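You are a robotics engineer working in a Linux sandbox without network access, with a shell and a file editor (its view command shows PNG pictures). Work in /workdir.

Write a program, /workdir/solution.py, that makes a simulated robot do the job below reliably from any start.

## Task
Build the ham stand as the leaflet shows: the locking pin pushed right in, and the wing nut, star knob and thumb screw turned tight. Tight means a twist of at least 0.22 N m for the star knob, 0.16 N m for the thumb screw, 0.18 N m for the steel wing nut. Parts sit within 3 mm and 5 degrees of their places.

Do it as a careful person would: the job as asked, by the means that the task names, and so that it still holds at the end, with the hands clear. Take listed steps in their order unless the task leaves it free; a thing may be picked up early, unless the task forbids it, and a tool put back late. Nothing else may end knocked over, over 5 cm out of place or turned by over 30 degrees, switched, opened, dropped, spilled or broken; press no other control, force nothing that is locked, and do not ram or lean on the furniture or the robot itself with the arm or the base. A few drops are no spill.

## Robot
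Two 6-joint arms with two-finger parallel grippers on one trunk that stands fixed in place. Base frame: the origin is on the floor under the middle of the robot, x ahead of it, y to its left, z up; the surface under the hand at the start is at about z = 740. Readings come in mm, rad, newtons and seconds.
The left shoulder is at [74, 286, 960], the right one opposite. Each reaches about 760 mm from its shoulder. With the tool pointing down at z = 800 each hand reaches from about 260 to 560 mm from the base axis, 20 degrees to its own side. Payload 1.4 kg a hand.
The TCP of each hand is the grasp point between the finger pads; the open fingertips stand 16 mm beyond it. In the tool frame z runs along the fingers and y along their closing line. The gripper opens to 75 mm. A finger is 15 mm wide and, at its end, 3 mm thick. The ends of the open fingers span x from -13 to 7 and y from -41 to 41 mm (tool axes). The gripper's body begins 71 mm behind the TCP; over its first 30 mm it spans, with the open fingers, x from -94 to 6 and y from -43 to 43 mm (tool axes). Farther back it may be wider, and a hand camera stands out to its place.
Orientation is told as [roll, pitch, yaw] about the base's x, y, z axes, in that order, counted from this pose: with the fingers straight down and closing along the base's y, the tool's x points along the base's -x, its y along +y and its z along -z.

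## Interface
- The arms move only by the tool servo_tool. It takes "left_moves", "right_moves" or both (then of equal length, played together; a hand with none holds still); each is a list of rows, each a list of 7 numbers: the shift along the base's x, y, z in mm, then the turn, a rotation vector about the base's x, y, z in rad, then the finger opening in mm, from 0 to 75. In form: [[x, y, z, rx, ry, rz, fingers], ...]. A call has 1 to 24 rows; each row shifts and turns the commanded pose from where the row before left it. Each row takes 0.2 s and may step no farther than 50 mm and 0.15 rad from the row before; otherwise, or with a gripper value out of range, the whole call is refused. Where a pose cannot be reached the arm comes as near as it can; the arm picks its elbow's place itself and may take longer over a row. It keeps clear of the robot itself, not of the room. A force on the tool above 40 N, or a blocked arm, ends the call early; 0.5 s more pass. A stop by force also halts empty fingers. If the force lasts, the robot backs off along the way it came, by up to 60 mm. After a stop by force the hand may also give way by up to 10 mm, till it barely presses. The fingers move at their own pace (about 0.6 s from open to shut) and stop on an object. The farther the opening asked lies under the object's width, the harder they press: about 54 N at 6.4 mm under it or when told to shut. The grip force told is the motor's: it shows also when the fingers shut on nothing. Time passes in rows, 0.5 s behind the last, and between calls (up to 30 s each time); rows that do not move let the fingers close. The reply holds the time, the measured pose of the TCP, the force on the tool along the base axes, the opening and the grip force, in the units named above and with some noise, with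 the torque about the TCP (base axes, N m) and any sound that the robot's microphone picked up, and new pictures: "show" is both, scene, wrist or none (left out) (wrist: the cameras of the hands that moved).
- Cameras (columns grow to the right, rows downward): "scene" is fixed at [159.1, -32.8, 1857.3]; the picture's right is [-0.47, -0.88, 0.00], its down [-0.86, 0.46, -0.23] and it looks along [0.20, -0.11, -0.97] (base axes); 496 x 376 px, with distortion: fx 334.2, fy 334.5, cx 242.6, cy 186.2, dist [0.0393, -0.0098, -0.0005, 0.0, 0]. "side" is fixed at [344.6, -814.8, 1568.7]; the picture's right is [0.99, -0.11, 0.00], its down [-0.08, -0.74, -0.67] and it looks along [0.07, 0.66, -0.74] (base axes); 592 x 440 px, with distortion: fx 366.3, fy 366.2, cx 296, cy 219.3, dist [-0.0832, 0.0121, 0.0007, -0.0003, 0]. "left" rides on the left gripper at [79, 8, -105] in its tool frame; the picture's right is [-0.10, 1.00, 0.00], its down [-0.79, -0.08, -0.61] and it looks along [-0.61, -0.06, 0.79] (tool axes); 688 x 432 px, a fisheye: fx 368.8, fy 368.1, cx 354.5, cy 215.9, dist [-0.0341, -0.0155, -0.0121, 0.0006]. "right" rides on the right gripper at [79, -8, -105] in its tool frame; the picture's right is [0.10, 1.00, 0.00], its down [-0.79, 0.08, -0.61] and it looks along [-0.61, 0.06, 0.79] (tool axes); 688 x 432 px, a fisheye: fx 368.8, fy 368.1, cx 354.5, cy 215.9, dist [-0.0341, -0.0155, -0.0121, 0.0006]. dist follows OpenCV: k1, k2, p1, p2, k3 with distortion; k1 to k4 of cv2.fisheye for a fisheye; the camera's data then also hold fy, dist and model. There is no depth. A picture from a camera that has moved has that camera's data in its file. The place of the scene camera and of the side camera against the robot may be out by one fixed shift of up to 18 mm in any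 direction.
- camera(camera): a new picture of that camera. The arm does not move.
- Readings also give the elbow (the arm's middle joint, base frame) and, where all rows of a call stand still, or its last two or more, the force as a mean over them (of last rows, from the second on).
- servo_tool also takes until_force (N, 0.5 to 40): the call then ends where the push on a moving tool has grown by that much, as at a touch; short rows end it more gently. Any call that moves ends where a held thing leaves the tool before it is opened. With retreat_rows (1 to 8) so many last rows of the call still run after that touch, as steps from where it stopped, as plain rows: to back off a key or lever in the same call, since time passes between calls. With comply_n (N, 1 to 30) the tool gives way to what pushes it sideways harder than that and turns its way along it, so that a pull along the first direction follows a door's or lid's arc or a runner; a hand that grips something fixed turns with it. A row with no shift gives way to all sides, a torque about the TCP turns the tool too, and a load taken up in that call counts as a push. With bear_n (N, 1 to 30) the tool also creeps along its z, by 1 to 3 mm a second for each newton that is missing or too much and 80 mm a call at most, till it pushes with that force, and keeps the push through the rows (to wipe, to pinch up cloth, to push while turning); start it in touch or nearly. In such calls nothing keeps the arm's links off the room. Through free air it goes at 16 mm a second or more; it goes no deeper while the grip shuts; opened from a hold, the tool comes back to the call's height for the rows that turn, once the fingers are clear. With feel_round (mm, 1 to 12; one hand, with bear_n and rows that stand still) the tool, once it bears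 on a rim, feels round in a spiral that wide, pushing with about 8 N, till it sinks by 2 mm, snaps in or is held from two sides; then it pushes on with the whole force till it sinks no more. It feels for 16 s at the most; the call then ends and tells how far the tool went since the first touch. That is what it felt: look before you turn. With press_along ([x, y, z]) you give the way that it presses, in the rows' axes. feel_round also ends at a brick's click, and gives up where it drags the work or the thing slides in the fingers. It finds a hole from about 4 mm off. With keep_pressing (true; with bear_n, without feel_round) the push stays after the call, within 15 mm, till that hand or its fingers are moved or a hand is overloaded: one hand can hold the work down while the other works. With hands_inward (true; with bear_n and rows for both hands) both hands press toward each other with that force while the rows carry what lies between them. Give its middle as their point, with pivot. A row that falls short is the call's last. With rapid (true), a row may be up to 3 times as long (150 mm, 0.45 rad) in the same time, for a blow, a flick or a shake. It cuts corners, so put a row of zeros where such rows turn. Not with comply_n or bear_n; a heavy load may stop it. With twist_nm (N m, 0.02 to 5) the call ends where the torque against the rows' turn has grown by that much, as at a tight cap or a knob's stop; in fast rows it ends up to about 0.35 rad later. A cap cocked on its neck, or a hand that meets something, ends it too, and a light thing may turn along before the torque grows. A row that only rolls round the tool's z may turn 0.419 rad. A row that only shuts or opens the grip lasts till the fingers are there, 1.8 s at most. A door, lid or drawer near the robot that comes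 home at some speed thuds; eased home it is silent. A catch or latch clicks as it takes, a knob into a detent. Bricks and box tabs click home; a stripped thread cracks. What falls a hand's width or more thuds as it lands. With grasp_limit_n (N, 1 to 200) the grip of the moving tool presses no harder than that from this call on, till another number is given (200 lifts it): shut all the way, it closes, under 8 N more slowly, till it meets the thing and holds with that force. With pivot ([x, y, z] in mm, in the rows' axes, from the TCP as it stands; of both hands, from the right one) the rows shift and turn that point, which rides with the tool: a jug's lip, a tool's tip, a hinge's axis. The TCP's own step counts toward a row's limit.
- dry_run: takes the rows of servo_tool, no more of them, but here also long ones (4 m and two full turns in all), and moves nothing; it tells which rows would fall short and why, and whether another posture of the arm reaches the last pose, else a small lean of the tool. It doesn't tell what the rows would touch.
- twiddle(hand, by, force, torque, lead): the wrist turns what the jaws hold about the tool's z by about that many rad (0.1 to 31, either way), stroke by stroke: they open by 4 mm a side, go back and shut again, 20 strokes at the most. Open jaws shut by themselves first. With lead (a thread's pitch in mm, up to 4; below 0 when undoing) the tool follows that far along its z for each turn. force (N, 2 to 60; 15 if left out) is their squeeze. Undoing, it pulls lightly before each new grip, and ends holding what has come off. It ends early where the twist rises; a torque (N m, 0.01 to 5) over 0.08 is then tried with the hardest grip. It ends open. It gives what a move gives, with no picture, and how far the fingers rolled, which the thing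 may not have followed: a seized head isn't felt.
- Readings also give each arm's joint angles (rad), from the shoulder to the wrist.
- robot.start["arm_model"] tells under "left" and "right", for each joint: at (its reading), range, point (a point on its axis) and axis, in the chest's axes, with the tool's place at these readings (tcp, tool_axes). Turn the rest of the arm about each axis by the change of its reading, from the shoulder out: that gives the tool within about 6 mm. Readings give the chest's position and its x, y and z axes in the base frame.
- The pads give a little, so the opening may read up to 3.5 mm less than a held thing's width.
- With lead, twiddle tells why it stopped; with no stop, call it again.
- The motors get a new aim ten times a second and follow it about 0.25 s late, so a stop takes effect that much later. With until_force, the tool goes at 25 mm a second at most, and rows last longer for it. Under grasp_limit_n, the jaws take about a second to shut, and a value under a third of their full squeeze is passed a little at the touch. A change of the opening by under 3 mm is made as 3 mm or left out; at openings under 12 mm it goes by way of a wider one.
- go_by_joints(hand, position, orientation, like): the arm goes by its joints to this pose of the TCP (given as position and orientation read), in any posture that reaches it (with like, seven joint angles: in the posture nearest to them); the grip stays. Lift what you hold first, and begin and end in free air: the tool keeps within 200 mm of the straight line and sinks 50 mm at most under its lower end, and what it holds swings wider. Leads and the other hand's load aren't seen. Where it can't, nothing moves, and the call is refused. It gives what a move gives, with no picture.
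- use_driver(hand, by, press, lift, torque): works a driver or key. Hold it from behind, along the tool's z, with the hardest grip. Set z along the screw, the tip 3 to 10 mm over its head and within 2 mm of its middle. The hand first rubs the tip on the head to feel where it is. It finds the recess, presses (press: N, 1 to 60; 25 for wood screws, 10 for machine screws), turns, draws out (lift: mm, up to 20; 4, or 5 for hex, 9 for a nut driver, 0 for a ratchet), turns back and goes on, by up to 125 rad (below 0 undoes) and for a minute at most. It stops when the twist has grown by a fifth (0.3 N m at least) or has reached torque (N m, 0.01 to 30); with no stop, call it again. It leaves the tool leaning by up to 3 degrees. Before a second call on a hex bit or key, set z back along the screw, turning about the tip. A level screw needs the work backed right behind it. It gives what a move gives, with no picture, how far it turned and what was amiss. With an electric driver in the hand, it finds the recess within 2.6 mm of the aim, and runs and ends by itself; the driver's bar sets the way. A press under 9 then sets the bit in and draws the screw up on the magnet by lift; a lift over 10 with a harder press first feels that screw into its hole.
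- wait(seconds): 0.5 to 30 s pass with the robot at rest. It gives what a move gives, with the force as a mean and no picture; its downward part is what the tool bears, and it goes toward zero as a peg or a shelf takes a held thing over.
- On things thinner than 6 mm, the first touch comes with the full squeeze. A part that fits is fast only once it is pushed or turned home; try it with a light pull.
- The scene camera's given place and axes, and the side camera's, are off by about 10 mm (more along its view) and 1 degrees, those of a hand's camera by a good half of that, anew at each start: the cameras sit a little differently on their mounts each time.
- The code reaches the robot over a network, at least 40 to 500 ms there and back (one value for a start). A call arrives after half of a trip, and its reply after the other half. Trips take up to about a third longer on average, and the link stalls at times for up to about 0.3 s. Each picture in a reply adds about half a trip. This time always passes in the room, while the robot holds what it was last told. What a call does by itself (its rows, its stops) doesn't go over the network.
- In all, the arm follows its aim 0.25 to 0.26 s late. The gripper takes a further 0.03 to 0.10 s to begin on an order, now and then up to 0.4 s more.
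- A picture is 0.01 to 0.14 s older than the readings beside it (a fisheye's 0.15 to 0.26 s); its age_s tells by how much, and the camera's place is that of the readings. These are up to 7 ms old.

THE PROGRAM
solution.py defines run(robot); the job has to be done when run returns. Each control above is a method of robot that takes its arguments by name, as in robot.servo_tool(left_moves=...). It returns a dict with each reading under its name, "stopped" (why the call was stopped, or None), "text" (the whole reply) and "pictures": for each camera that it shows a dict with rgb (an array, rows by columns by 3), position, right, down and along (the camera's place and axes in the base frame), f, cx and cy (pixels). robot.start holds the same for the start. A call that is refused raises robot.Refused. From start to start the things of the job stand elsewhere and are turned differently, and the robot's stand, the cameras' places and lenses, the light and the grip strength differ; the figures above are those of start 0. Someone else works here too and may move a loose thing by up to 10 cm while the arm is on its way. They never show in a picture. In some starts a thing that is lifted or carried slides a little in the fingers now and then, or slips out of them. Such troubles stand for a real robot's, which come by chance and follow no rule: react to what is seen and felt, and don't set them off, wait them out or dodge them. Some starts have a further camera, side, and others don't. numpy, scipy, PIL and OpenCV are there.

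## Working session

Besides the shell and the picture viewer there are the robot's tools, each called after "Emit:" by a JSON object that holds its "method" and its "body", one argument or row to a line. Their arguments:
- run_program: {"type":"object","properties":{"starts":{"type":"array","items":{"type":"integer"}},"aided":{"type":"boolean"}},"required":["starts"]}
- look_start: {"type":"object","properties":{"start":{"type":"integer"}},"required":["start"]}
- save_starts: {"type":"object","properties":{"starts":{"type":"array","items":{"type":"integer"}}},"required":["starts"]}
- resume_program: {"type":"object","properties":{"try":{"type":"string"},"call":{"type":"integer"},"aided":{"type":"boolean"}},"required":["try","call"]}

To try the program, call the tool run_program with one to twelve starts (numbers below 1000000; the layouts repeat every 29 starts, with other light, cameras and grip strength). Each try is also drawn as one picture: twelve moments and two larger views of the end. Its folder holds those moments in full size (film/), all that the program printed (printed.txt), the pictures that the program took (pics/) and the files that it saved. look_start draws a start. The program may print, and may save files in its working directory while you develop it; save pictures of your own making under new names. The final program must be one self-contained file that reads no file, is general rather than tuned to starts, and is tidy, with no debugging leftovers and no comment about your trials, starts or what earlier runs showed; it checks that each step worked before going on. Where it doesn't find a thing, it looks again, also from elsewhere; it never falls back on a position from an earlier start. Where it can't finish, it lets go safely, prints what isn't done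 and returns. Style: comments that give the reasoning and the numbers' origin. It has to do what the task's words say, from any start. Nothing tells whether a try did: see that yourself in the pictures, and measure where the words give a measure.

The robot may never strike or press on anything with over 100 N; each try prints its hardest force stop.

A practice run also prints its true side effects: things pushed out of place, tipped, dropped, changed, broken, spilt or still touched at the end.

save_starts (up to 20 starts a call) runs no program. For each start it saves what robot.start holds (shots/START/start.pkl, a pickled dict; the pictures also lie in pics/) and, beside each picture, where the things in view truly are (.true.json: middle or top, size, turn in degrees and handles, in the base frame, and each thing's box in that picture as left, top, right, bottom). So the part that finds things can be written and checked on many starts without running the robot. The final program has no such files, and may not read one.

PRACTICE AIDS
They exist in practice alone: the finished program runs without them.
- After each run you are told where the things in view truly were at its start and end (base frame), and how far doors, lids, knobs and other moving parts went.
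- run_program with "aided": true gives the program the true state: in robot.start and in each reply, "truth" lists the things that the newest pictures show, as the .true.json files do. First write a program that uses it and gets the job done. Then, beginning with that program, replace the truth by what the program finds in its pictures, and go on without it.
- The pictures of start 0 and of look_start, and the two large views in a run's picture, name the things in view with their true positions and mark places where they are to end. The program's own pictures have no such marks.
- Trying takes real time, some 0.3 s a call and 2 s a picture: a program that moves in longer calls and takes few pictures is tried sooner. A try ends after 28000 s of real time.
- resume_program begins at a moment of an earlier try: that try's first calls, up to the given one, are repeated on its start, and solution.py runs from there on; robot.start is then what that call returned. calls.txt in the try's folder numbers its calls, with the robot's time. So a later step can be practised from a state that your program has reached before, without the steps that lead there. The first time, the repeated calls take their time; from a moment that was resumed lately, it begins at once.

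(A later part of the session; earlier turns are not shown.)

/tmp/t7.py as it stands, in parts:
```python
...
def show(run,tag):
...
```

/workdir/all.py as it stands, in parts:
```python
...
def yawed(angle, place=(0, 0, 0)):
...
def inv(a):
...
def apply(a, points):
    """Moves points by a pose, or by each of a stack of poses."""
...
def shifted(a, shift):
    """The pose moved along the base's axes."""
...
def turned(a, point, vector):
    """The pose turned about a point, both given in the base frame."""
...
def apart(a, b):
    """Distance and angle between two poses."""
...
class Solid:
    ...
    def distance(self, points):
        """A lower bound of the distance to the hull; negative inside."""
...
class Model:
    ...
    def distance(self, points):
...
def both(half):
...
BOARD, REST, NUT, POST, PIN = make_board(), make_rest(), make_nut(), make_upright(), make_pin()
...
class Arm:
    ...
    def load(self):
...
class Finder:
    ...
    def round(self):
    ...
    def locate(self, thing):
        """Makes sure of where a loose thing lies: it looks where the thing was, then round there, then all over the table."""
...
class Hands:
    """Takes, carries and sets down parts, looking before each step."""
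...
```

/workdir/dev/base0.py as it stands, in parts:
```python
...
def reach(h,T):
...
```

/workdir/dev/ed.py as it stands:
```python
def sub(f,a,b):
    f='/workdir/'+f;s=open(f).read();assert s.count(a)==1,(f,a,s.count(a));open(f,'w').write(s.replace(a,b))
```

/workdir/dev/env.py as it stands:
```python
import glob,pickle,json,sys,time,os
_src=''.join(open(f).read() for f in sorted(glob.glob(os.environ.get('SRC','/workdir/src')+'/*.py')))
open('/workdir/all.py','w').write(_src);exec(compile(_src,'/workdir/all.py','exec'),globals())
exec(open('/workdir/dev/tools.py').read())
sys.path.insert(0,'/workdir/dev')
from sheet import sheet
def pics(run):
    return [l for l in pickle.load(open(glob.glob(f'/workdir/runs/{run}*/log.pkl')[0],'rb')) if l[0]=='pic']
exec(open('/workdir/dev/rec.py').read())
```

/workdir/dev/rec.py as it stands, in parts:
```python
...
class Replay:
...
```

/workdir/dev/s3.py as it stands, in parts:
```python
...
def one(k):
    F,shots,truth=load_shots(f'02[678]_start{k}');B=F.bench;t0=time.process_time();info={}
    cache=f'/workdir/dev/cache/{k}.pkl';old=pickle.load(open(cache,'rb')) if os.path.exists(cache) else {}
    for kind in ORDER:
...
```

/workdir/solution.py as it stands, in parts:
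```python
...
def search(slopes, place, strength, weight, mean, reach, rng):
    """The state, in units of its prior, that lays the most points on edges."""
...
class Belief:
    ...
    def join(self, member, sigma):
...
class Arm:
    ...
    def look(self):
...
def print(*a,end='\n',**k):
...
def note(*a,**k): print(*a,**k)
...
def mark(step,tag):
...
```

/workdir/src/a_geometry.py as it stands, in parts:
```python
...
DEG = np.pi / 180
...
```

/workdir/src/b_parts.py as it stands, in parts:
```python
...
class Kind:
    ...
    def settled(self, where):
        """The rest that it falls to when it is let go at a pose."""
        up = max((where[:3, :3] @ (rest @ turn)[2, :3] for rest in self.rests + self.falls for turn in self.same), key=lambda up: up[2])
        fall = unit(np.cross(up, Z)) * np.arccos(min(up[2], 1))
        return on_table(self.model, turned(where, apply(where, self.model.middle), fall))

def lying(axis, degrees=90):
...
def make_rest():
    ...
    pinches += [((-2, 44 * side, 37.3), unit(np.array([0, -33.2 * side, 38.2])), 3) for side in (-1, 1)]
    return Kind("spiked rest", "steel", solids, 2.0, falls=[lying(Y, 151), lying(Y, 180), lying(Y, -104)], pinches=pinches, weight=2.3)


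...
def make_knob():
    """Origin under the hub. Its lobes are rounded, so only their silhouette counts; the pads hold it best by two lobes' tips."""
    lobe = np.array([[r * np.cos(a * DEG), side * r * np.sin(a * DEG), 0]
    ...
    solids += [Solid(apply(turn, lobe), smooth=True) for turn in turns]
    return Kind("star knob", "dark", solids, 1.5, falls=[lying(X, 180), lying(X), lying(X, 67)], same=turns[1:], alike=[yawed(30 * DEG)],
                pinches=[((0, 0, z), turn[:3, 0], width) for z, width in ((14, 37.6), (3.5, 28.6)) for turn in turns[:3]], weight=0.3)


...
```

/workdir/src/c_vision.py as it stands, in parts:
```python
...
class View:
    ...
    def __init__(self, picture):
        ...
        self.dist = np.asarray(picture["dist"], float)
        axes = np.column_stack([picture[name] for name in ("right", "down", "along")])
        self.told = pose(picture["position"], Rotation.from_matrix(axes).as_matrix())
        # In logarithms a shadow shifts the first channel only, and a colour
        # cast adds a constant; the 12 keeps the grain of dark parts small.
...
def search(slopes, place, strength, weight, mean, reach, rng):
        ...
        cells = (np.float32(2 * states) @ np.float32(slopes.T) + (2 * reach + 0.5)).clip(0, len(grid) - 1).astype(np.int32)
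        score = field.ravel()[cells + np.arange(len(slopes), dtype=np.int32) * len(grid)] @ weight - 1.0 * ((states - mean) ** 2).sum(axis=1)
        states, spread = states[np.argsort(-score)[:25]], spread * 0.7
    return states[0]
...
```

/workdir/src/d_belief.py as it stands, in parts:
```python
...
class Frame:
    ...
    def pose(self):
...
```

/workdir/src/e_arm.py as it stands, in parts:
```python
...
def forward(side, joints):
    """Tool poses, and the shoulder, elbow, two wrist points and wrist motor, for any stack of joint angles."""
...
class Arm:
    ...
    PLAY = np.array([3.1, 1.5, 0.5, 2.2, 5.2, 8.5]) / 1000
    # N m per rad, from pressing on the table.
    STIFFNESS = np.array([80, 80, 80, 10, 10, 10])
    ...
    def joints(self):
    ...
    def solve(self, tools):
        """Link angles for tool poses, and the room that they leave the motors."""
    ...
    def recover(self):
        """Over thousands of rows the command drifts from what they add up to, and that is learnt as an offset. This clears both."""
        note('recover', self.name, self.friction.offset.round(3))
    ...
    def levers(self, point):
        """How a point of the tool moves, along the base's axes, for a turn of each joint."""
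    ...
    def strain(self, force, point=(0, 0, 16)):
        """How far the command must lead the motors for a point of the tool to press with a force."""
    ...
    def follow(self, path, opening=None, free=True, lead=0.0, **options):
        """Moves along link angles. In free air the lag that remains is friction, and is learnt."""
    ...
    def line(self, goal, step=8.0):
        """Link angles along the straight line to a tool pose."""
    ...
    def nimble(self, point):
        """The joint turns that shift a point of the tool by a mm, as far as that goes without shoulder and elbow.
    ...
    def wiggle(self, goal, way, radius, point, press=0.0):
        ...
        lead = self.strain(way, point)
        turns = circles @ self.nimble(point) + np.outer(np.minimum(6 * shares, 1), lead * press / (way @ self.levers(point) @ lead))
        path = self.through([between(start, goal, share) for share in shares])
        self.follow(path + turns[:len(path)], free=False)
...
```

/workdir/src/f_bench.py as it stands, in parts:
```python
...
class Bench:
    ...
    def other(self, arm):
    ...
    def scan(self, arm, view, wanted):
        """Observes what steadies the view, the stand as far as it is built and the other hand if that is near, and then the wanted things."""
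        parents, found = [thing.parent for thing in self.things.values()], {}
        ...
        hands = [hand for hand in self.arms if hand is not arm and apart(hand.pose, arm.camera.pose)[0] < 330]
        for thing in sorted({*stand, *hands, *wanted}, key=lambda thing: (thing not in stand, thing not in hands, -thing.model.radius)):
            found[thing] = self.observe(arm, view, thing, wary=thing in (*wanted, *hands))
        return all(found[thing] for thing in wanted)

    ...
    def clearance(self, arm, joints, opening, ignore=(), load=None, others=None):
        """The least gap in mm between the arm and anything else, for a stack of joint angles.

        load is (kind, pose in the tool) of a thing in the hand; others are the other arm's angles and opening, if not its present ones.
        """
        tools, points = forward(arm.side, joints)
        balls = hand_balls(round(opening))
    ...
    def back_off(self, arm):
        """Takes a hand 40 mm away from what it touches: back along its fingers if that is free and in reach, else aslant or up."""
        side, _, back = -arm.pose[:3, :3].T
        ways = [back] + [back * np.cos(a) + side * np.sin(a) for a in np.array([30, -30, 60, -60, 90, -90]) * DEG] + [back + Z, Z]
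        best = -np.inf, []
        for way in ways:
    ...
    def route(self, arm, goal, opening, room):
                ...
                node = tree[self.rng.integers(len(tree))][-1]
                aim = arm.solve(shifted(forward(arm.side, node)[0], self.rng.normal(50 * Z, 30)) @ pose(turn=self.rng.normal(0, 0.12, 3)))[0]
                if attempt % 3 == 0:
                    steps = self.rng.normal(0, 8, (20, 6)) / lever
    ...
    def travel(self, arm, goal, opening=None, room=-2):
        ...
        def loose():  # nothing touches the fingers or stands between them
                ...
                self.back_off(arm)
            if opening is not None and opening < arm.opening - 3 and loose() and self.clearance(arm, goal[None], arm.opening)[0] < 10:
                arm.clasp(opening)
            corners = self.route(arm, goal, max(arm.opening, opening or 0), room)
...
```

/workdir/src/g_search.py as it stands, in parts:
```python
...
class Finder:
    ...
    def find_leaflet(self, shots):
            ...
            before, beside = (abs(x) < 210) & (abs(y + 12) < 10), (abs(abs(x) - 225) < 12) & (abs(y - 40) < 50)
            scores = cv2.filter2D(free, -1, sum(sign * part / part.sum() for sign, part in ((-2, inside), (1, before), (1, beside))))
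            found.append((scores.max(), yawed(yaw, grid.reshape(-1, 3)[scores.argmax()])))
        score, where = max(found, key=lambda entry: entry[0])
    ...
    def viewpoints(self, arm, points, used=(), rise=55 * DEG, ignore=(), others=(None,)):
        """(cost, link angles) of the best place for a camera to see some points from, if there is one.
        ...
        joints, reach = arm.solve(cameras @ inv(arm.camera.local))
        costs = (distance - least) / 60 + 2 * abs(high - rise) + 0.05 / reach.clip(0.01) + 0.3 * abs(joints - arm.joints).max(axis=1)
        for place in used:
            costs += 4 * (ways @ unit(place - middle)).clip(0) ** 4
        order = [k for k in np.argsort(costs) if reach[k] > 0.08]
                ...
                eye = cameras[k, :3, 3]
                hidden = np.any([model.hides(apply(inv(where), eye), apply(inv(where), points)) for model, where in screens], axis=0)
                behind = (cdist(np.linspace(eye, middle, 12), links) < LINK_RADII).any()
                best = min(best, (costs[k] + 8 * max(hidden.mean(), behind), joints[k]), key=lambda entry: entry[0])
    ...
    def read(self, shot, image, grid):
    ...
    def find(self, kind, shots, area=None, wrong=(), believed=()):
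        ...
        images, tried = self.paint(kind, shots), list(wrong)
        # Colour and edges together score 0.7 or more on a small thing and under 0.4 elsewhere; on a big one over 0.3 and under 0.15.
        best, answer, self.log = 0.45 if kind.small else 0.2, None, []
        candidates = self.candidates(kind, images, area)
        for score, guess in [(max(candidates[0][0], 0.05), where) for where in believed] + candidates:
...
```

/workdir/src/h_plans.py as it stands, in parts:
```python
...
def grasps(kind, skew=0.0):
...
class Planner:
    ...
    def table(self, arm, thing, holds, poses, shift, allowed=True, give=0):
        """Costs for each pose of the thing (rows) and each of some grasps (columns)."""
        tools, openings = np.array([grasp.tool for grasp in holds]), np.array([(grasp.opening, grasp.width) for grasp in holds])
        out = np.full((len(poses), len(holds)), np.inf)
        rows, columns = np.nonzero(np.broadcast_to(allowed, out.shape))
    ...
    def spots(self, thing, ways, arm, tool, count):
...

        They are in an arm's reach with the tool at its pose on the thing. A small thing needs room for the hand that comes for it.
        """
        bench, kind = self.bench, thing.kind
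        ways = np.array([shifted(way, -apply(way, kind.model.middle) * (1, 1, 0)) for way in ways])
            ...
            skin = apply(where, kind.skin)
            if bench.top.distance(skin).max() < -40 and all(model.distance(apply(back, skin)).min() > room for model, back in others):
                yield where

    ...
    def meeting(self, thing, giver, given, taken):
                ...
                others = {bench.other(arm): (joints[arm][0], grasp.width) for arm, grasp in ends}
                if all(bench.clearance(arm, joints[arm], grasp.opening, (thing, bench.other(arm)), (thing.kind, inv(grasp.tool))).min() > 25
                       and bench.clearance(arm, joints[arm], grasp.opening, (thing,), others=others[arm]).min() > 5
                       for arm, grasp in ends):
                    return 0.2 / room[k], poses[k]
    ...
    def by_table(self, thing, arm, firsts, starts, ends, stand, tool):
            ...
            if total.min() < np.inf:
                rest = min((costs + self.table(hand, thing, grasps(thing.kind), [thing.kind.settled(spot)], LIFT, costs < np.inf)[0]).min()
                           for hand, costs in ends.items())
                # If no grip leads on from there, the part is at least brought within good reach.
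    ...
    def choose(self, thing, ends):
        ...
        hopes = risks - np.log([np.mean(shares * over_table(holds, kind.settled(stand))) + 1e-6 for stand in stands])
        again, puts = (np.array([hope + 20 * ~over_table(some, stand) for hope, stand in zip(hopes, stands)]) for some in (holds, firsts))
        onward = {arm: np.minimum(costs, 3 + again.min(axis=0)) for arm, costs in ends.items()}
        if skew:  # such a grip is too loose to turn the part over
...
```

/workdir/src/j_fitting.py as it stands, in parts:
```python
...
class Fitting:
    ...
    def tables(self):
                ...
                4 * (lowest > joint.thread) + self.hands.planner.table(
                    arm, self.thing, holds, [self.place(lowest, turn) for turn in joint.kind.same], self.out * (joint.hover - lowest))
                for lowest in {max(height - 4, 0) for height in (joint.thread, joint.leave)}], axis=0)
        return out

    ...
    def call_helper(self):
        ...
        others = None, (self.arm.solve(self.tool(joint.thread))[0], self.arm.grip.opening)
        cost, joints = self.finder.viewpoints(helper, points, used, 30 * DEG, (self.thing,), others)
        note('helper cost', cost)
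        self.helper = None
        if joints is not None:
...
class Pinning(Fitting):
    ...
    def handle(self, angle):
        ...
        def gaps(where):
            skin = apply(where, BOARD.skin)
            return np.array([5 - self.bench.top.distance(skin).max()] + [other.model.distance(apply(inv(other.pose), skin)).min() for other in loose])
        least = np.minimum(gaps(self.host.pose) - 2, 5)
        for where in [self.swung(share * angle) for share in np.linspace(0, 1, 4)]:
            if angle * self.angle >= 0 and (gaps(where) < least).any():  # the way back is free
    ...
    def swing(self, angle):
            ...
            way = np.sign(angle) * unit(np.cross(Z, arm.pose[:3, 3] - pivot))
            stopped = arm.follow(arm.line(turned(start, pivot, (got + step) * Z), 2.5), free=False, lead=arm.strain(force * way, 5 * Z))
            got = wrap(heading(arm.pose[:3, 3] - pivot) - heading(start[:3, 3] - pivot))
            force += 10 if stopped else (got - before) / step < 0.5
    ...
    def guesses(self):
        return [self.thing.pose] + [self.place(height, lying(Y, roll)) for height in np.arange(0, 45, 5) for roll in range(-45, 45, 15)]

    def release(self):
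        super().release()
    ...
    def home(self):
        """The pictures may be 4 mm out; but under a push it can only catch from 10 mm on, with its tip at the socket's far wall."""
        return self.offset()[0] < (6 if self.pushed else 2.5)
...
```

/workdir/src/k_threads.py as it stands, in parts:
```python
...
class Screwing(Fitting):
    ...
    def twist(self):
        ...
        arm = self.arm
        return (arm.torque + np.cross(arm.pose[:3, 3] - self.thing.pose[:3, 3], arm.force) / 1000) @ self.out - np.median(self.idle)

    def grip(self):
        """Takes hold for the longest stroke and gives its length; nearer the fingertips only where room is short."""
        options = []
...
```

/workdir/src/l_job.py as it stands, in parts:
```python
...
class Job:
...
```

```bash
cd /workdir && cat src/a_geometry.py; cat dev/fake.py; grep -n "note(\|mark(\|troubled(\|self.log" src/*.py | cut -c1-110
```

```text
import contextlib
import functools
import itertools

import cv2
import numpy as np
from numpy.lib.stride_tricks import sliding_window_view
from scipy.linalg import block_diag
from scipy.ndimage import maximum_filter
from scipy.spatial import ConvexHull
from scipy.spatial.distance import cdist
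from scipy.spatial.transform import Rotation


class Trouble(Exception):
    """A step did not work."""


# ------------------------------------------------------------------ geometry
# Lengths are in mm, angles in rad. A pose is a 4 x 4 matrix; a twist is a
# shift followed by a rotation vector.

DEG = np.pi / 180
X, Y, Z = np.eye(3)


def rot(vector):
    """Rotation matrix of a rotation vector."""
    return cv2.Rodrigues(np.asarray(vector, float))[0]


def rotvec(matrix):
    return Rotation.from_matrix(matrix[:3, :3]).as_rotvec()


def pose(place=(0, 0, 0), turn=None):
    out = np.eye(4)
    out[:3, 3] = place
    if turn is not None:
        out[:3, :3] = turn if np.ndim(turn) == 2 else rot(turn)
    return out


def yawed(angle, place=(0, 0, 0)):
    return pose(place, angle * Z)


def inv(a):
    return np.linalg.inv(a)


def apply(a, points):
    """Moves points by a pose, or by each of a stack of poses."""
    shift = a[..., :3, 3] if a.ndim == 2 else a[..., None, :3, 3]
    return np.asarray(points, float) @ np.swapaxes(a[..., :3, :3], -1, -2) + shift


def from_twist(twist):
    return pose(twist[:3], twist[3:])


def to_twist(a):
    return np.r_[a[:3, 3], rotvec(a)]


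def adjoint(a):
    """Carries a small twist from the frame a into the frame that a is given in."""
    out = np.kron(np.eye(2), a[:3, :3])
    out[:3, 3:] = np.cross(a[:3, 3], a[:3, :3].T).T
    return out


def shifted(a, shift):
    """The pose moved along the base's axes."""
    return pose(shift) @ a


def turned(a, point, vector):
    """The pose turned about a point, both given in the base frame."""
    return pose(point, vector) @ pose(-np.asarray(point, float)) @ a


def between(a, b, share):
    """Straight line for the place, even turn for the axes."""
    turn = rot(share * rotvec(b[:3, :3] @ a[:3, :3].T))
    return pose(a[:3, 3] + share * (b[:3, 3] - a[:3, 3]), turn @ a[:3, :3])


def apart(a, b):
    """Distance and angle between two poses."""
    return norm(a[:3, 3] - b[:3, 3]), norm(rotvec(a[:3, :3].T @ b[:3, :3]))


def norm(vector):
    return float(np.linalg.norm(vector))


def unit(vector):
    return vector / (np.linalg.norm(vector, axis=-1, keepdims=True) + 1e-12)


def wrap(angle, period=2 * np.pi):
    return (angle + period / 2) % period - period / 2


def heading(vector):
    return float(np.arctan2(vector[1], vector[0]))


class Solid:
    """A convex body, the hull of some points, less convex holes.

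    A smooth one shows only its silhouette.
    """

    def __init__(self, points, holes=(), smooth=False):
        self.points, self.holes, self.smooth = np.asarray(points, float), holes, smooth
        hull = ConvexHull(self.points)
        first = np.unique(hull.equations.round(4) + 0.0, axis=0, return_index=True)[1]
        self.planes = hull.equations[first]
        self.edges = []
        for i, (corners, neighbours) in enumerate(zip(hull.simplices, hull.neighbors)):
            for k, j in enumerate(neighbours):
                n1, n2 = hull.equations[i, :3], hull.equations[j, :3]
                if i < j and n1 @ n2 < 0.9999:
                    self.edges.append((*np.delete(corners, k), n1, n2))

    def span(self, eye, rays, grow):
        """Where the rays eye + t * ray enter and leave the hull."""
        height = self.planes[:, :3] @ eye + self.planes[:, 3] - grow
        rate = rays @ self.planes[:, :3].T + 1e-12
        t = -height / rate
        return (np.where(rate < 0, t, 0).max(axis=1).clip(0),
                np.where(rate > 0, t, 1).min(axis=1).clip(max=1))

    def hides(self, eye, rays, grow):
        enter, leave = self.span(eye, rays, grow)
        hit = enter < leave
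        for hole in self.holes:
            index = np.flatnonzero(hit)
            a, b = hole.span(eye, rays[index], 0.1)
            hit[index[(a <= enter[index]) & (b >= leave[index])]] = False
        return hit

    def distance(self, points):
        """A lower bound of the distance to the hull; negative inside."""
        return (points @ self.planes[:, :3].T + self.planes[:, 3]).max(axis=-1)

    def gap(self, points):
        """The same, but a point in a hole is outside."""
        return np.max([self.distance(points)] + [-hole.distance(points) for hole in self.holes], axis=0)


class Model:
    """Solids in one frame, with points spread along their edges."""

    def __init__(self, solids, step=2.0):
        self.solids = solids
        rows = []
        for solid in solids:
            for body in (solid, *solid.holes):
                for i, j, n1, n2 in body.edges:
                    a, b = body.points[i], body.points[j]
                    crease = n1 @ n2 < np.cos(35 * DEG) and not solid.smooth
                    if crease or body is solid:
                        count = max(1, round(norm(b - a) / step))
                        for share in (np.arange(count) + 0.5) / count:
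                            rows.append([*(a + share * (b - a)), *unit(b - a), *n1, *n2,
                                         crease, body is not solid, norm(b - a) / count])
        rows = np.array(rows).reshape(-1, 15)
        self.points, self.tangents, self.n1, self.n2 = np.split(rows[:, :12], 4, axis=1)
        self.crease, self.of_hole, self.length = rows[:, 12] > 0, rows[:, 13] > 0, rows[:, 14]
        # Where two solids meet flush, one face of the edge is buried and no edge shows.
        def buried(direction):
            return self.distance(self.points + 0.2 * direction) < 0
        across = unit(self.n1 - self.n2)
        self.seam = (buried(across) | buried(-across)) & ~buried(self.n1 + self.n2) & ~self.of_hole
        corners = np.vstack([solid.points for solid in solids])
        self.corners = corners[ConvexHull(corners).vertices]
        self.middle = (corners.min(axis=0) + corners.max(axis=0)) / 2
        self.radius = np.linalg.norm(corners - self.middle, axis=1).max()

    def hides(self, eye, points, grow=-0.15):
        hidden = np.zeros(len(points), bool)
        rays = points - eye
        # Only rays that pass through the bounding sphere can be blocked.
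        t = (rays @ (self.middle - eye) / (rays ** 2).sum(axis=1)).clip(0, 1)
        near = np.linalg.norm(eye + t[:, None] * rays - self.middle, axis=1) < self.radius + 3
        for solid in self.solids:
            index = np.flatnonzero(near & ~hidden)
            if len(index):
                hidden[index] = solid.hides(eye, rays[index], grow)
        return hidden

    def outline(self, eye):
        """Indices of the edge points that show as an edge from the eye."""
        sight = eye - self.points
        front1, front2 = (self.n1 * sight).sum(axis=1) > 0, (self.n2 * sight).sum(axis=1) > 0
        index = np.flatnonzero((self.of_hole | (front1 != front2) | (self.crease & front1)) & ~self.seam)
        return index[~self.hides(eye, self.points[index])]

    def distance(self, points):
        return np.min([solid.distance(points) for solid in self.solids], axis=0)

    def gap(self, points):
        return np.min([solid.gap(points) for solid in self.solids], axis=0)


class Group:
    """Models that move as one, each given with its pose."""

    def __init__(self, parts):
        self.parts = parts
        self.points = np.vstack([apply(where, model.points) for model, where in parts])
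        self.tangents = np.vstack([model.tangents @ where[:3, :3].T for model, where in parts])
        self.length = np.concatenate([model.length for model, _ in parts])

    def outline(self, eye):
        shown, first = [], 0
        for model, where in self.parts:
            index = first + model.outline(apply(inv(where), eye))
            for other, back in ((other, inv(there)) for other, there in self.parts if other is not model):
                index = index[~other.hides(apply(back, eye), apply(back, self.points[index]), -0.3)]
            shown.append(index)
            first += len(model.points)
        return np.concatenate(shown)


def box(x, y, z):
    return np.array(list(itertools.product(x, y, z)), float)


def rounded(corners, radius):
    """Points of a box, given by its corners, with rounded edges."""
    ways = unit(box((0, 1), (0, 1), (0, 1))[1:])
    return np.vstack([corner + np.sign(corner - corners.mean(axis=0)) * radius * (ways - 1) for corner in corners])


def both(half):
    return -half, half


def lathe(profile, centre=(0, 0), sides=24):
    """Points of a round body along z, from (radius, z) pairs."""
    angles = np.arange(sides) * 2 * np.pi / sides
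    return np.array([[centre[0] + r * np.cos(a), centre[1] + r * np.sin(a), z]
                     for r, z in profile for a in angles])


def along_x(points):
    """Lays a body that was built along z along x."""
    return points[:, [2, 0, 1]]


def along_y(points):
    """Lays a body that was built along z along y."""
    return points[:, [0, 2, 1]]


def plate(outline, y):
    """A flat piece from its (x, z) outline and its span in y."""
    return np.array([[x, side, z] for x, z in outline for side in y], float)
# the whole plan on a perfect kinematic robot with perfect sight:  fake.py [short] starts
import env
from env import *
from p1 import scene
from multiprocessing import Pool
class Fake:
    class Refused(Exception): pass
    def __init__(s,J):
        s.J=J;s.P={a.name:forward(a.side,a.motors)[0] for a in J.bench.arms};s.op={'left':75,'right':75};s.log=[];s.truth={};s.t0=time.time();s.base=0
    def save(s,*a): pass
    def reply(s):
        r={'stopped':None};s.log.append(0)
        for a in s.J.bench.arms:
            h=a.name;P=s.P[h];q=inverse(a.side,P)[0];q=q-a.sag(q);P=forward(a.side,q)[0]
            r[h+'_position']=P[:3,3];r[h+'_orientation']=Rotation.from_matrix(P[:3,:3]@TOOL_DOWN).as_euler('xyz');r[h+'_joint angles']=np.insert(q,2,0)
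            w=s.J.hands.planner.tried[-1][2].width if getattr(a,'closing',0) else 0
            if s.op[h]==0 and a.opening>1 and s.clasping==h: w=s.width;s.w[h]=w
            r[h+'_opening']=s.op[h] if s.op[h] else s.w[h]
            if s.op[h]: s.w[h]=0
            r[h+'_ft_force']=np.zeros(3);r[h+'_torque']=np.zeros(3)
        return r
    clasping=None;w={'left':0,'right':0}
    def servo_tool(s,**k):
        for h in s.P:
            for row in k.get(h+'_moves',[]):
                assert norm(row[:3])<50 and norm(row[3:6])<.15 and 0<=row[6]<=75,row
                s.P[h]=pose(s.P[h][:3,3]+row[:3],rot(row[3:6])@s.P[h][:3,:3]);s.op[h]=row[6]
        return s.reply()
    def go_by_joints(s,hand,position,orientation,like):
        s.P[hand]=pose(position,Rotation.from_euler('xyz',orientation).as_matrix()@TOOL_DOWN);return s.reply()
    def wait(s,seconds): return s.reply()
def one(k):
    J=scene(k);B=J.bench;R=Fake(J);R.w=dict(R.w);out=[];t0=time.process_time()
    env.note=lambda *a,**kw: out.append(' '.join(map(str,a)).replace('np.float64',''))
    env.print=env.note;env.mark=lambda s,t: None
    env.troubled=lambda e: out.append('TROUBLE '+' < '.join(f'{t.name}' for t in traceback.extract_tb(e.__traceback__)[::-1]))
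    Friction.IDLE=Friction.IDLE*0;Friction.PER_LOAD=Friction.PER_LOAD*0;Job.TRIES=3
    for a in B.arms: a.robot=R;a.friction=Friction(a.side);a.command=a.motors;a.look=lambda:None;a.order=a.opening=75
    B.observe=lambda *a,**k: True;B.scan=lambda *a,**k: True
    J.finder.locate=lambda t: None
    J.finder.close_looks=lambda *a,**k: []
    oc=J.hands.close_on
    def close_on(arm,thing,grasp,*a,**kw):
        R.width=grasp.width;old=arm.clasp
        def clasp(o,**k): R.clasping=arm.name;old(o,**k);R.clasping=None
        arm.clasp=clasp
        try: oc(arm,thing,grasp,*a,**kw)
        finally: del arm.clasp
    J.hands.close_on=close_on
    for s in J.steps.values():
        s.inspect=lambda:True
        if isinstance(s,Screwing):
            s.LENGTH=2*np.pi*(1 if 'short' in sys.argv else 6);s.twist=lambda s=s:max(s.turned-s.LENGTH,0)
    if 'fall' in sys.argv:
        rng=np.random.default_rng(k)
        for kind in (REST,PIN,ARM,KNOB,RING,SCREW):
            t=B.things[kind];f=kind.falls[k%len(kind.falls)];f=shifted(f,-apply(f,kind.model.middle)*(1,1,0));m=t.middle*(1,1,0)
            for n in range(3000):
                w=yawed(rng.uniform(0,7),m+rng.normal(0,10+n/20,3)*(1,1,0))@f;sk=apply(w,kind.skin)
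                if B.top.distance(sk).max()<-20 and all(o.model.distance(apply(inv(o.pose),sk)).min()>15 for o in B.things.values() if o is not t): break
            t.lay(w,3,.1)
    try: J.persist(J.prepare);J.build();out.append('DONE');J.leave()
    except Exception as e: out.append('GAVE UP '+traceback.format_exc()[-600:])
    open(f'/tmp/fake{k}.txt','w').write('\n'.join(out))
    keep=[o for o in out if o.startswith(('leg','TROUBLE','A step','GAVE','DONE','swing opt','  push'))]
    return f'== {k} {time.process_time()-t0:.0f}s calls {len(R.log)} strokes {sum(o.startswith("stroke") for o in out)}\n  '+'; '.join(o.replace('leg ','').replace(' skew 0.0','') for o in keep)
if __name__=='__main__':
  with Pool(2,maxtasksperchild=1) as p:
    for s in p.imap(one,[int(a) for a in sys.argv[1:] if a.isdigit()] or range(29)): builtins.print(s,flush=True)
src/e_arm.py:220:            note('anchor refused')
src/e_arm.py:225:        note('recover', self.name, self.friction.offset.round(3))
src/e_arm.py:365:                note('blocked', miss.round(1), (self.force - force).round())
src/f_bench.py:242:                note('back off', self.clearance(arm, arm.joints[None], arm.opening, load=ar
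src/f_bench.py:248:                note('no way', arm.name)
src/g_search.py:289:        note('confirm', kind.name, count, len(shots), evidence.round(1))
src/g_search.py:456:        best, answer, self.log = 0.45 if kind.small else 0.2, None, []
src/g_search.py:471:                self.log.append((kind, score, evidence, where))
src/h_plans.py:215:        note('leg', thing.kind.name, round(best[0], 1), best[1].name, 'w', best[2].width, '
src/j_fitting.py:85:        note('helper cost', cost)
src/j_fitting.py:115:        note('  aimed', np.round(self.offset(), 1))
src/j_fitting.py:117:        note('  touch', np.round(self.offset(), 1))
src/j_fitting.py:120:        note('  felt', np.round(self.offset(), 1))
src/j_fitting.py:140:                note('enter', attempt, round(depth, 1), round(aside, 1), tr_note(self))
src/j_fitting.py:169:                note('sink', caught, np.round(self.offset(), 1), 'lowest', lowest, tr_not
src/j_fitting.py:185:        mark(self, 'hover')
src/j_fitting.py:190:                mark(self, 'placed')
src/j_fitting.py:225:            note('inspect', thing.kind.name, count, len(shots), np.round(self.offset(), 1
src/j_fitting.py:302:            note('  swing', round(got / DEG, 1), force, arm.force, tilt_err(arm.pose, tur
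src/j_fitting.py:316:        note('swing options', [(round(c, 1), round(a / DEG)) for c, _, a in options])
src/j_fitting.py:366:            note('  push', round(before, 1), round(tip(), 1), arm.force)
src/k_threads.py:74:        note('stroke', self.arm.name, round(run / DEG), 'lean', round(np.arccos(-grasp.too
src/k_threads.py:98:            note(f' {self.twist():.2f}', end='')
src/k_threads.py:107:        note('', arm.opening, 'TIGHT' * bool(self.tight))
src/l_job.py:47:                troubled(error)
src/l_job.py:64:                note('prepare', step.thing.kind.name, round(later, 1))
src/l_job.py:74:            mark(step, 'begin')
```

```bash
cd /workdir && export OMP_NUM_THREADS=1 && python - <<'E'
import sys
sys.path.insert(0,'/workdir/dev')
from ed import sub
sub('src/a_geometry.py','import contextlib\n','''"""Builds the ham stand as its leaflet shows.

The arms' readings are some mm and degrees out, and the parts fit within tenths of a mm. So the
program goes by the hand cameras: it fits models of the parts to the edges in each picture, and one
filter learns from that both where the things are and how the arms err.

1. A round of pictures finds the table, the board and the parts, and calibrates the arms.
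2. Each part is taken with a grasp that also serves to fit it, if need be by way of
   the table or of the other hand.
3. It is lined up under both cameras, felt into its place and checked in close looks.
4. The pin is pushed home with the fingertips; the threads are turned till the twist passes its mark.

A step that fails is tried again from a fresh look. At the end both hands are folded away.
"""

import contextlib
''')
sub('src/j_fitting.py','''        cost, joints = self.finder.viewpoints(helper, points, used, 30 * DEG, (self.thing,), others)
        note('helper cost', cost)
''','''        joints = self.finder.viewpoints(helper, points, used, 30 * DEG, (self.thing,), others)[1]
''')
sub('src/g_search.py','best, answer, self.log = 0.45 if kind.small else 0.2, None, []','best, answer = 0.45 if kind.small else 0.2, None')
sub('src/g_search.py','                self.log.append((kind, score, evidence, where))\n','')
E
cat > dev/final.py <<'E'
# final.py : the finished solution.py, without the dev hooks
import glob,re,ast,sys
src=''.join(open(f).read() for f in sorted(glob.glob('/workdir/src/*.py')))
out=''.join(l for l in src.splitlines(True) if not re.match(r'\s*(note|mark|troubled)\(',l))
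tree=ast.parse(out)
open(sys.argv[1] if len(sys.argv)>1 else '/workdir/solution.py','w').write(out)
words=re.findall(r'[A-Za-z_]\w*',out)
from collections import Counter
used=Counter(n.id for n in ast.walk(tree) if isinstance(n,ast.Name) and isinstance(n.ctx,ast.Load))+Counter(n.attr for n in ast.walk(tree) if isinstance(n,ast.Attribute) and isinstance(n.ctx,ast.Load))
for n in ast.walk(tree):
    if isinstance(n,(ast.FunctionDef,ast.ClassDef)) and not used[n.name] and not n.name.startswith('__'): print('unused def',n.name)
    if isinstance(n,ast.Attribute) and isinstance(n.ctx,ast.Store) and not used[n.attr]: print('unused attr',n.attr,n.lineno)
    if isinstance(n,ast.Name) and isinstance(n.ctx,ast.Store) and not used[n.id] and n.id!='_': print('unused name',n.id,n.lineno)
    if isinstance(n,ast.FunctionDef):
        loads={m.id for m in ast.walk(n) if isinstance(m,ast.Name) and isinstance(m.ctx,ast.Load)}
        for m in ast.walk(n):
            if isinstance(m,ast.Name) and isinstance(m.ctx,ast.Store) and m.id not in loads and m.id!='_': print('unused local',n.name,m.id)
        for a in n.args.args:
            if a.arg not in loads and a.arg!='self': print('unused arg',n.name,a.arg)
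import builtins
stores={n.id for n in ast.walk(tree) if isinstance(n,ast.Name) and isinstance(n.ctx,ast.Store)}|{n.name for n in ast.walk(tree) if isinstance(n,(ast.FunctionDef,ast.ClassDef,ast.ExceptHandler))}|{n.arg for n in ast.walk(tree) if isinstance(n,ast.arg)}|{(n.asname or n.name) for n in ast.walk(tree) if isinstance(n,ast.alias)}
print('undefined',{n.id for n in ast.walk(tree) if isinstance(n,ast.Name)}-stores-set(dir(builtins)))
L=out.splitlines();print(len(L),'lines; over 130:',sum(len(l)>130 for l in L),'over 120:',sum(len(l)>120 for l in L),'max',max(map(len,L)))
E
python dev/final.py /tmp/final.py; (timeout 560 python dev/fake.py short 13 15 > /tmp/fake.out 2>&1 &); python - <<'E'
import tokenize,re
for t in tokenize.generate_tokens(open('/tmp/final.py').readline):
    if (t.type==tokenize.COMMENT or t.type==tokenize.STRING) and re.search(r'test|tri(al|es|ed)|run|start|earlier|measur|show',t.string,re.I) and len(t.string)>25: print(t.start[0],re.sub(r'\s+',' ',t.string)[:170])
E
```

```text
unused local candidates score
unused local candidates score
unused attr told 540
undefined set()
2871 lines; over 130: 29 over 120: 76 max 150
1 """Builds the ham stand as its leaflet shows. The arms' readings are some mm and degrees out, and the parts fit within tenths of a mm. So the program goes by the hand cam
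126 """A convex body, the hull of some points, less convex holes. A smooth one shows only its silhouette. """
188 # Where two solids meet flush, one face of the edge is buried and no edge shows.
211 """Indices of the edge points that show as an edge from the eye."""
281 # All sizes were measured on close pictures of the parts, to about 0.3 mm.
468 # A finger, measured on its silhouette: at each z of the tool its back edge
639 """Fits a model's pose in one view to the edges, starting from a guess. prior is the covariance of the guess, as a twist in the model's frame; others lists what may hide 
771 """The share of its edges that a picture must show. Steel shows a third or more, wood half; a wrong pose finds half as many."""
812 # Link lengths and joint ranges are those of robot.start["arm_model"]. The
891 # From slow test moves, in rad: the lag at no load and per N m, and its scatter from move to move.
930 # Half the play in rad, from slow test moves.
936 # To the other hand's camera its fingers are one more thing to see; they show half of their edges.
1021 """Rows only add to the command, which is unknown at the start and after a stop. A move by joints sets it outright."""
1097 # take up the friction first, so that all joints start together
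1283 """Corrects the belief by a thing's edges in a new picture; tells whether they were there. If wary, a middling fit is tried again as though the thing had been nudged and 
1299 # pictures in a row that should have shown it
1330 # The controller keeps the hand off the robot's stand, going by the motors' angles. Dry runs
1331 # show what it avoids: the slab under the shoulders, the arms' feet and the pole.
1529 # they show each spot of the table at least twice; 1000 mm up the hand passes over everything.
1605 """It stands on a patch of table that no picture shows, facing the robot; green shows before and beside it."""
1643 """Link angles that show the board and at which the arm's pose is least sure."""
1744 # its cross hole shows only from low down
1835 """How well the outlines of some poses cover the thing's colour in a picture (0 to 1), for each shift on the table. Gives also the share of each pose that the picture sho
2014 """A grasp that has been tried before, and its neighbours, cost more, so that a new attempt differs."""
2047 """Free places on the near half of the table for some ways of lying, in random order, out of so many tried. They are in an arm's reach with the tool at its pose on the th
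2203 """Comes in by two stages, with a look before so many of them. The first also shows the joints' friction on this way."""
2214 # A small part may show badly, but on its host or in the other hand it is where they are.
2412 # all joints take up the way in, and show their friction
2500 """Measures in close looks how the part stands on its host; tells whether two of them show it there."""
2670 # from where a thread takes to its seat; measured, and the same for all three
2676 # N m that the reading shows while the thread runs free
2704 """Grips on the part's widest level, from above or aside, as (worth, run, arm, grasp); run is how far each can turn it. Worth more are the hand of the last stroke, uprigh
2816 """Tries an action till it works. Whatever went wrong may also have moved the stand or lifted the ring out."""
```

```bash
cd /workdir && grep -n "\.told\b" dev/tools.py dev/rec.py dev/show.py | head -3; which black autopep8 yapf ruff; awk 'length>120 && !/^ *(note|mark|troubled)\(/ {print FILENAME":"FNR":"length}' src/*.py | sed 's/src\///' | tr '\n' ' '
```

```text
b_parts.py:39:123 b_parts.py:44:136 b_parts.py:84:135 b_parts.py:136:129 b_parts.py:143:137 b_parts.py:144:134 b_parts.py:223:122 c_vision.py:107:123 c_vision.py:108:141 c_vision.py:129:129 d_belief.py:90:135 d_belief.py:100:125 e_arm.py:213:126 e_arm.py:217:121 e_arm.py:224:132 e_arm.py:318:128 e_arm.py:342:124 e_arm.py:380:127 e_arm.py:387:130 e_arm.py:389:132 f_bench.py:107:142 f_bench.py:111:136 f_bench.py:120:136 f_bench.py:138:130 f_bench.py:151:124 f_bench.py:167:131 f_bench.py:169:130 f_bench.py:175:128 f_bench.py:208:141 f_bench.py:211:126 f_bench.py:244:134 g_search.py:154:133 g_search.py:216:133 g_search.py:230:133 g_search.py:254:126 g_search.py:264:126 g_search.py:299:121 g_search.py:302:127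 g_search.py:314:126 g_search.py:320:121 g_search.py:323:126 g_search.py:373:123 g_search.py:387:124 g_search.py:397:123 g_search.py:432:122 g_search.py:455:133 h_plans.py:101:128 h_plans.py:112:131 h_plans.py:124:134 h_plans.py:131:128 h_plans.py:148:125 h_plans.py:153:140 h_plans.py:160:121 h_plans.py:170:124 h_plans.py:174:139 h_plans.py:198:138 i_hands.py:51:128 i_hands.py:63:123 j_fitting.py:36:121 j_fitting.py:52:121 j_fitting.py:56:134 j_fitting.py:108:124 j_fitting.py:112:128 j_fitting.py:259:122 j_fitting.py:273:126 j_fitting.py:277:150 j_fitting.py:298:136 j_fitting.py:326:136 j_fitting.py:333:132 j_fitting.py:346:127 k_threads.py:6:124 k_threads.py:21:121 k_threads.py:42:127 k_threads.py:49:122 k_threads.py:54:124 k_threads.py:60:132 which: no black in (/usr/local/sbin:/usr/local/bin:/usr/sbin:/usr/bin:/sbin:/bin)
which: no autopep8 in (/usr/local/sbin:/usr/local/bin:/usr/sbin:/usr/bin:/sbin:/bin)
which: no yapf in (/usr/local/sbin:/usr/local/bin:/usr/sbin:/usr/bin:/sbin:/bin)
which: no ruff in (/usr/local/sbin:/usr/local/bin:/usr/sbin:/usr/bin:/sbin:/bin)
```

```bash
cd /workdir && cp -r src /tmp/src_before && cat > /tmp/wrap.py <<'E'
import sys
sys.path.insert(0,'/workdir/dev')
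from ed import sub
def w(f,*pairs):
    for a,b in zip(pairs[::2],pairs[1::2]): sub('src/'+f,a,b)
w('b_parts.py',
'''        up = max((where[:3, :3] @ (rest @ turn)[2, :3] for rest in self.rests + self.falls for turn in self.same), key=lambda up: up[2])
''','''        up = max((where[:3, :3] @ (rest @ turn)[2, :3] for rest in self.rests + self.falls for turn in self.same),
                 key=lambda up: up[2])
''',
'''falls=[lying(Y, 151), lying(Y, 180), lying(Y, -104)], pinches=pinches, weight=2.3)''','''falls=[lying(Y, 151), lying(Y, 180), lying(Y, -104)],
                pinches=pinches, weight=2.3)''',
'''"""Origin under the hub. Its lobes are rounded, so only their silhouette counts; the pads hold it best by two lobes' tips."""''',
'''"""Origin under the hub. Of its rounded lobes only the silhouette counts; the pads hold it best by two lobes' tips."""''',
'''lying(X, 67)], same=turns[1:], alike=[yawed(30 * DEG)],
                pinches=[((0, 0, z), turn[:3, 0], width) for z, width in ((14, 37.6), (3.5, 28.6)) for turn in turns[:3]], weight=0.3)''',
'''lying(X, 67)],
                same=turns[1:], alike=[yawed(30 * DEG)], weight=0.3,
                pinches=[((0, 0, z), turn[:3, 0], width) for z, width in ((14, 37.6), (3.5, 28.6)) for turn in turns[:3]])''')
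w('c_vision.py',
'''        score = field.ravel()[cells + np.arange(len(slopes), dtype=np.int32) * len(grid)] @ weight - 1.0 * ((states - mean) ** 2).sum(axis=1)
''','''        score = (field.ravel()[cells + np.arange(len(slopes), dtype=np.int32) * len(grid)] @ weight
                 - ((states - mean) ** 2).sum(axis=1))
''',
'''        axes = np.column_stack([picture[name] for name in ("right", "down", "along")])
        self.told = pose(picture["position"], Rotation.from_matrix(axes).as_matrix())
''','')
w('d_belief.py','''"""The share of its edges that a picture must show. Steel shows a third or more, wood half; a wrong pose finds half as many."""''',
'''"""The share of its edges that a picture must show. Steel shows a third, wood half; a wrong pose half as many."""''')
w('e_arm.py',
'''"""Over thousands of rows the command drifts from what they add up to, and that is learnt as an offset. This clears both."""''',
'''"""Over many rows the command drifts from their sum, and that is learnt as an offset. This clears both."""''',
'''        turns = circles @ self.nimble(point) + np.outer(np.minimum(6 * shares, 1), lead * press / (way @ self.levers(point) @ lead))
''','''        lead *= press / (way @ self.levers(point) @ lead)
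        turns = circles @ self.nimble(point) + np.outer(np.minimum(6 * shares, 1), lead)
''',
'# From slow test moves, in rad: the lag','# Measured in slow moves, in rad: the lag',
'# Half the play in rad, from slow test moves.','# Half the play in rad, measured in slow moves to and fro.',
'# N m per rad, from pressing on the table.','# N m per rad, measured by pressing on the table.')
w('f_bench.py',
'''"""Observes what steadies the view, the stand as far as it is built and the other hand if that is near, and then the wanted things."""''',
'''"""Observes what steadies the view (the stand so far, the other hand if it is near), and then the wanted things."""''',
'''        for thing in sorted({*stand, *hands, *wanted}, key=lambda thing: (thing not in stand, thing not in hands, -thing.model.radius)):
''','''        for thing in sorted({*stand, *hands, *wanted},
                            key=lambda thing: (thing not in stand, thing not in hands, -thing.model.radius)):
''',
'''        load is (kind, pose in the tool) of a thing in the hand; others are the other arm's angles and opening, if not its present ones.
''','''        load is (kind, pose in the tool) of a thing in the hand; others are the other
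        arm's angles and opening, if not its present ones.
''',
'''going by the motors' angles. Dry runs
        # show what it avoids: the slab under the shoulders, the arms' feet and the pole.''',
'''going by the motors' angles. The bounds
        # are where dry_run refuses: the slab under the shoulders, the arms' feet and the pole.''',
'''        ways = [back] + [back * np.cos(a) + side * np.sin(a) for a in np.array([30, -30, 60, -60, 90, -90]) * DEG] + [back + Z, Z]
''','''        ways = [back * np.cos(a) + side * np.sin(a) for a in np.array([0, 30, -30, 60, -60, 90, -90]) * DEG] + [back + Z, Z]
''',
'''"""Takes a hand 40 mm away from what it touches: back along its fingers if that is free and in reach, else aslant or up."""''',
'''"""Takes a hand 40 mm away from what it touches: back along its fingers if it can, else aslant or up."""''',
'''                aim = arm.solve(shifted(forward(arm.side, node)[0], self.rng.normal(50 * Z, 30)) @ pose(turn=self.rng.normal(0, 0.12, 3)))[0]
''','''                tool = shifted(forward(arm.side, node)[0], self.rng.normal(50 * Z, 30))
                aim = arm.solve(tool @ pose(turn=self.rng.normal(0, 0.12, 3)))[0]
''',
'''            if opening is not None and opening < arm.opening - 3 and loose() and self.clearance(arm, goal[None], arm.opening)[0] < 10:
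''','''            if (opening is not None and opening < arm.opening - 3 and loose()
                    and self.clearance(arm, goal[None], arm.opening)[0] < 10):
''')
w('g_search.py',
'''            scores = cv2.filter2D(free, -1, sum(sign * part / part.sum() for sign, part in ((-2, inside), (1, before), (1, beside))))
''','''            kernel = sum(sign * part / part.sum() for sign, part in ((-2, inside), (1, before), (1, beside)))
            scores = cv2.filter2D(free, -1, kernel)
''',
'''0.05 / reach.clip(0.01) + 0.3 * abs(joints - arm.joints).max(axis=1)
''','''0.05 / reach.clip(0.01)
        costs += 0.3 * abs(joints - arm.joints).max(axis=1)
''',
'''apply(inv(where), points)) for model, where in screens], axis=0)''','''apply(inv(where), points))
                                 for model, where in screens], axis=0)''',
'''        # Colour and edges together score 0.7 or more on a small thing and under 0.4 elsewhere; on a big one over 0.3 and under 0.15.
''','''        # Colour and edges together score 0.7 or more on a small thing and under 0.4 elsewhere;
        # on a big one they score over 0.3, and under 0.15 elsewhere.
''')
w('h_plans.py',
'''        tools, openings = np.array([grasp.tool for grasp in holds]), np.array([(grasp.opening, grasp.width) for grasp in holds])
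''','''        tools = np.array([grasp.tool for grasp in holds])
        openings = np.array([(grasp.opening, grasp.width) for grasp in holds])
''',
'''        They are in an arm's reach with the tool at its pose on the thing. A small thing needs room for the hand that comes for it.
''','''        They are in an arm's reach with the tool at its pose on the thing. A small
        thing needs room for the hand that comes for it.
''',
'''            if bench.top.distance(skin).max() < -40 and all(model.distance(apply(back, skin)).min() > room for model, back in others):
''','''            if (bench.top.distance(skin).max() < -40
                    and all(model.distance(apply(back, skin)).min() > room for model, back in others)):
''',
'''                if all(bench.clearance(arm, joints[arm], grasp.opening, (thing, bench.other(arm)), (thing.kind, inv(grasp.tool))).min() > 25
''','''                if all(bench.clearance(arm, joints[arm], grasp.opening, (thing, bench.other(arm)),
                                       (thing.kind, inv(grasp.tool))).min() > 25
''',
'''                rest = min((costs + self.table(hand, thing, grasps(thing.kind), [thing.kind.settled(spot)], LIFT, costs < np.inf)[0]).min()
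''','''                lies = thing.kind.settled(spot)
                rest = min((costs + self.table(hand, thing, grasps(thing.kind), [lies], LIFT, costs < np.inf)[0]).min()
''',
'''for hope, stand in zip(hopes, stands)]) for some in (holds, firsts))''','''for hope, stand in zip(hopes, stands)])
                       for some in (holds, firsts))''')
w('j_fitting.py',
'''                    arm, self.thing, holds, [self.place(lowest, turn) for turn in joint.kind.same], self.out * (joint.hover - lowest))
''','''                    arm, self.thing, holds, [self.place(lowest, turn) for turn in joint.kind.same],
                    self.out * (joint.hover - lowest))
''',
'''            return np.array([5 - self.bench.top.distance(skin).max()] + [other.model.distance(apply(inv(other.pose), skin)).min() for other in loose])
''','''            return np.array([5 - self.bench.top.distance(skin).max()]
                            + [other.model.distance(apply(inv(other.pose), skin)).min() for other in loose])
''',
'''            stopped = arm.follow(arm.line(turned(start, pivot, (got + step) * Z), 2.5), free=False, lead=arm.strain(force * way, 5 * Z))
''','''            path = arm.line(turned(start, pivot, (got + step) * Z), 2.5)
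            stopped = arm.follow(path, free=False, lead=arm.strain(force * way, 5 * Z))
''',
'''        return [self.thing.pose] + [self.place(height, lying(Y, roll)) for height in np.arange(0, 45, 5) for roll in range(-45, 45, 15)]
''','''        return [self.thing.pose] + [self.place(height, lying(Y, roll))
                                    for height in np.arange(0, 45, 5) for roll in range(-45, 45, 15)]
''',
'''"""The pictures may be 4 mm out; but under a push it can only catch from 10 mm on, with its tip at the socket's far wall."""''',
'''"""The pictures may be 4 mm out; but a push can only catch from 10 mm on, with the tip at the socket's far wall."""''')
w('k_threads.py',
'''        """Takes hold for the longest stroke and gives its length; nearer''','''        """Takes hold for the longest stroke and gives its length; nearer''',
'''        return (arm.torque + np.cross(arm.pose[:3, 3] - self.thing.pose[:3, 3], arm.force) / 1000) @ self.out - np.median(self.idle)
''','''        torque = arm.torque + np.cross(arm.pose[:3, 3] - self.thing.pose[:3, 3], arm.force) / 1000
        return torque @ self.out - np.median(self.idle)
''')
E
python /tmp/wrap.py; python dev/final.py /tmp/final.py; awk 'length>130 {print FNR": "$0}' /tmp/final.py; cat /tmp/fake.out
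```

```text
unused local candidates score
unused local candidates score
undefined set()
2893 lines; over 130: 0 over 120: 50 max 130
```

```bash
cd /workdir && export OMP_NUM_THREADS=1 && cat > dev/z3.py <<'E'
from env import *
import env
run=sys.argv[1];tag=sys.argv[2]
R=Replay(run);J=load(f'/workdir/runs/{run}/ck_{tag}.pkl',R);R.log=R.all[:J.ckcall+1]
for s,(w,j) in zip(J.steps.values(),STEPS): s.joint=j
step=list(J.steps.values())[J.done];env.mark=lambda *a:None
o=Hands.check_grip
def cg(s,arm,view):
    b=arm.held.local.copy();o(s,arm,view);builtins.print('grip',len(R.log)-1,round(apart(b,arm.held.local)[0],1))
Hands.check_grip=cg
try:
    if 'trouble' in tag: J.clear();J.finder.locate(J.bench.things[BOARD])
    step.attempt()
except EndOfLog: pass
E
timeout 300 python dev/z3.py 071_start130 trouble0 2>&1 | tail -12 | cut -c1-150; cat /tmp/fake.out | cut -c1-1500
```

```text
grip 929 2.3
confirm board 2 2 [298.  -19.9]
confirm upright 3 3 [130.9 122.6]
leg upright 0.8 right w 30 skew 0.0 direct
grip 960 28.1
recover right [-0.012 -0.039 -0.009  0.013 -0.014 -0.006]
log ends/differs at 963 go_by_joints
```

```bash
sleep 120; cat /tmp/fake.out | cut -c1-1800; pgrep -f fake.py | wc -l
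```

```text
== 13 100s calls 385 strokes 11
  spiked rest 0.4 left w 3 direct; wing nut 4.0 right w 36 spot 0.0 0.4 0.9; wing nut 0.3 left w 36 direct; upright 0.3 left w 30 direct; swing options [((2.1), 0)]; locking pin 3.9 right w 7.6 spot 0.0 0.0 1.0; locking pin 0.8 right w 21.6 direct;   push 6.0 -12.6 [0. 0. 0.]; wooden arm 0.9 right w 40 direct; star knob 0.4 right w 37.6 direct; hoof ring 0.2 left w 22 direct; thumb screw 4.6 left w 7.3 handover; DONE
== 15 102s calls 441 strokes 14
  spiked rest 2.9 right w 3 direct; wing nut 6.9 left w 36 spot 0.0 1.0 0.0; wing nut 4.0 right w 36 spot 0.0 0.4 0.9; wing nut 0.3 right w 36 direct; upright 3.4 left w 30 spot 0.0 0.0 1.0; upright 0.2 left w 30 direct; swing options [((inf), 0), ((inf), 8), ((12.4), 14), ((11.8), 20)]; locking pin 1.0 left w 7.6 direct;   push 33.1 5.9 [0. 0. 0.];   push 5.9 -19.3 [0. 0. 0.]; wooden arm 5.4 right w 40 handover; star knob 0.9 left w 37.6 direct; hoof ring 0.3 left w 22 direct; thumb screw 2.6 left w 34 direct; DONE
0
```

```bash
cd /workdir && for s in 119 122 123 124 125 126 127 128 129 130 132 133; do tail -1 runs/071_start$s/calls.txt | cut -c1-60; grep -o "t=[0-9]*" runs/071_start$s/log.txt | tail -1; done | paste - -; grep -c TROUBLE runs/07[01]*/log.txt | tr '\n' ' '
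```

```text
1525 3772.0 s servo_tool	t=2879
1625 4351.0 s servo_tool	t=3082
1631 4013.1 s servo_tool	t=2894
1314 3575.1 s servo_tool	t=2529
1548 3770.2 s servo_tool	t=2895
1970 5795.9 s servo_tool	t=3833
1864 4406.4 s servo_tool	t=3256
1476 3705.7 s servo_tool	t=2710
1389 3433.1 s servo_tool	t=2654
2217 5539.5 s servo_tool	t=3986
1409 3331.5 s servo_tool	t=2586
1537 3911.4 s servo_tool	t=2880
runs/070_start112/log.txt:4 runs/070_start113/log.txt:4 runs/070_start114/log.txt:1 runs/070_start115/log.txt:4 runs/070_start116/log.txt:2 runs/070_start117/log.txt:1 runs/070_start118/log.txt:3 runs/070_start119/log.txt:3 runs/070_start120/log.txt:3 runs/070_start121/log.txt:3 runs/070_start122/log.txt:8 runs/070_start131/log.txt:5 runs/071_start119/log.txt:0 runs/071_start122/log.txt:2 runs/071_start123/log.txt:1 runs/071_start124/log.txt:0 runs/071_start125/log.txt:2 runs/071_start126/log.txt:6 runs/071_start127/log.txt:2 runs/071_start128/log.txt:1 runs/071_start129/log.txt:0 runs/071_start130/log.txt:3 runs/071_start132/log.txt:0 runs/071_start133/log.txt:0 
```

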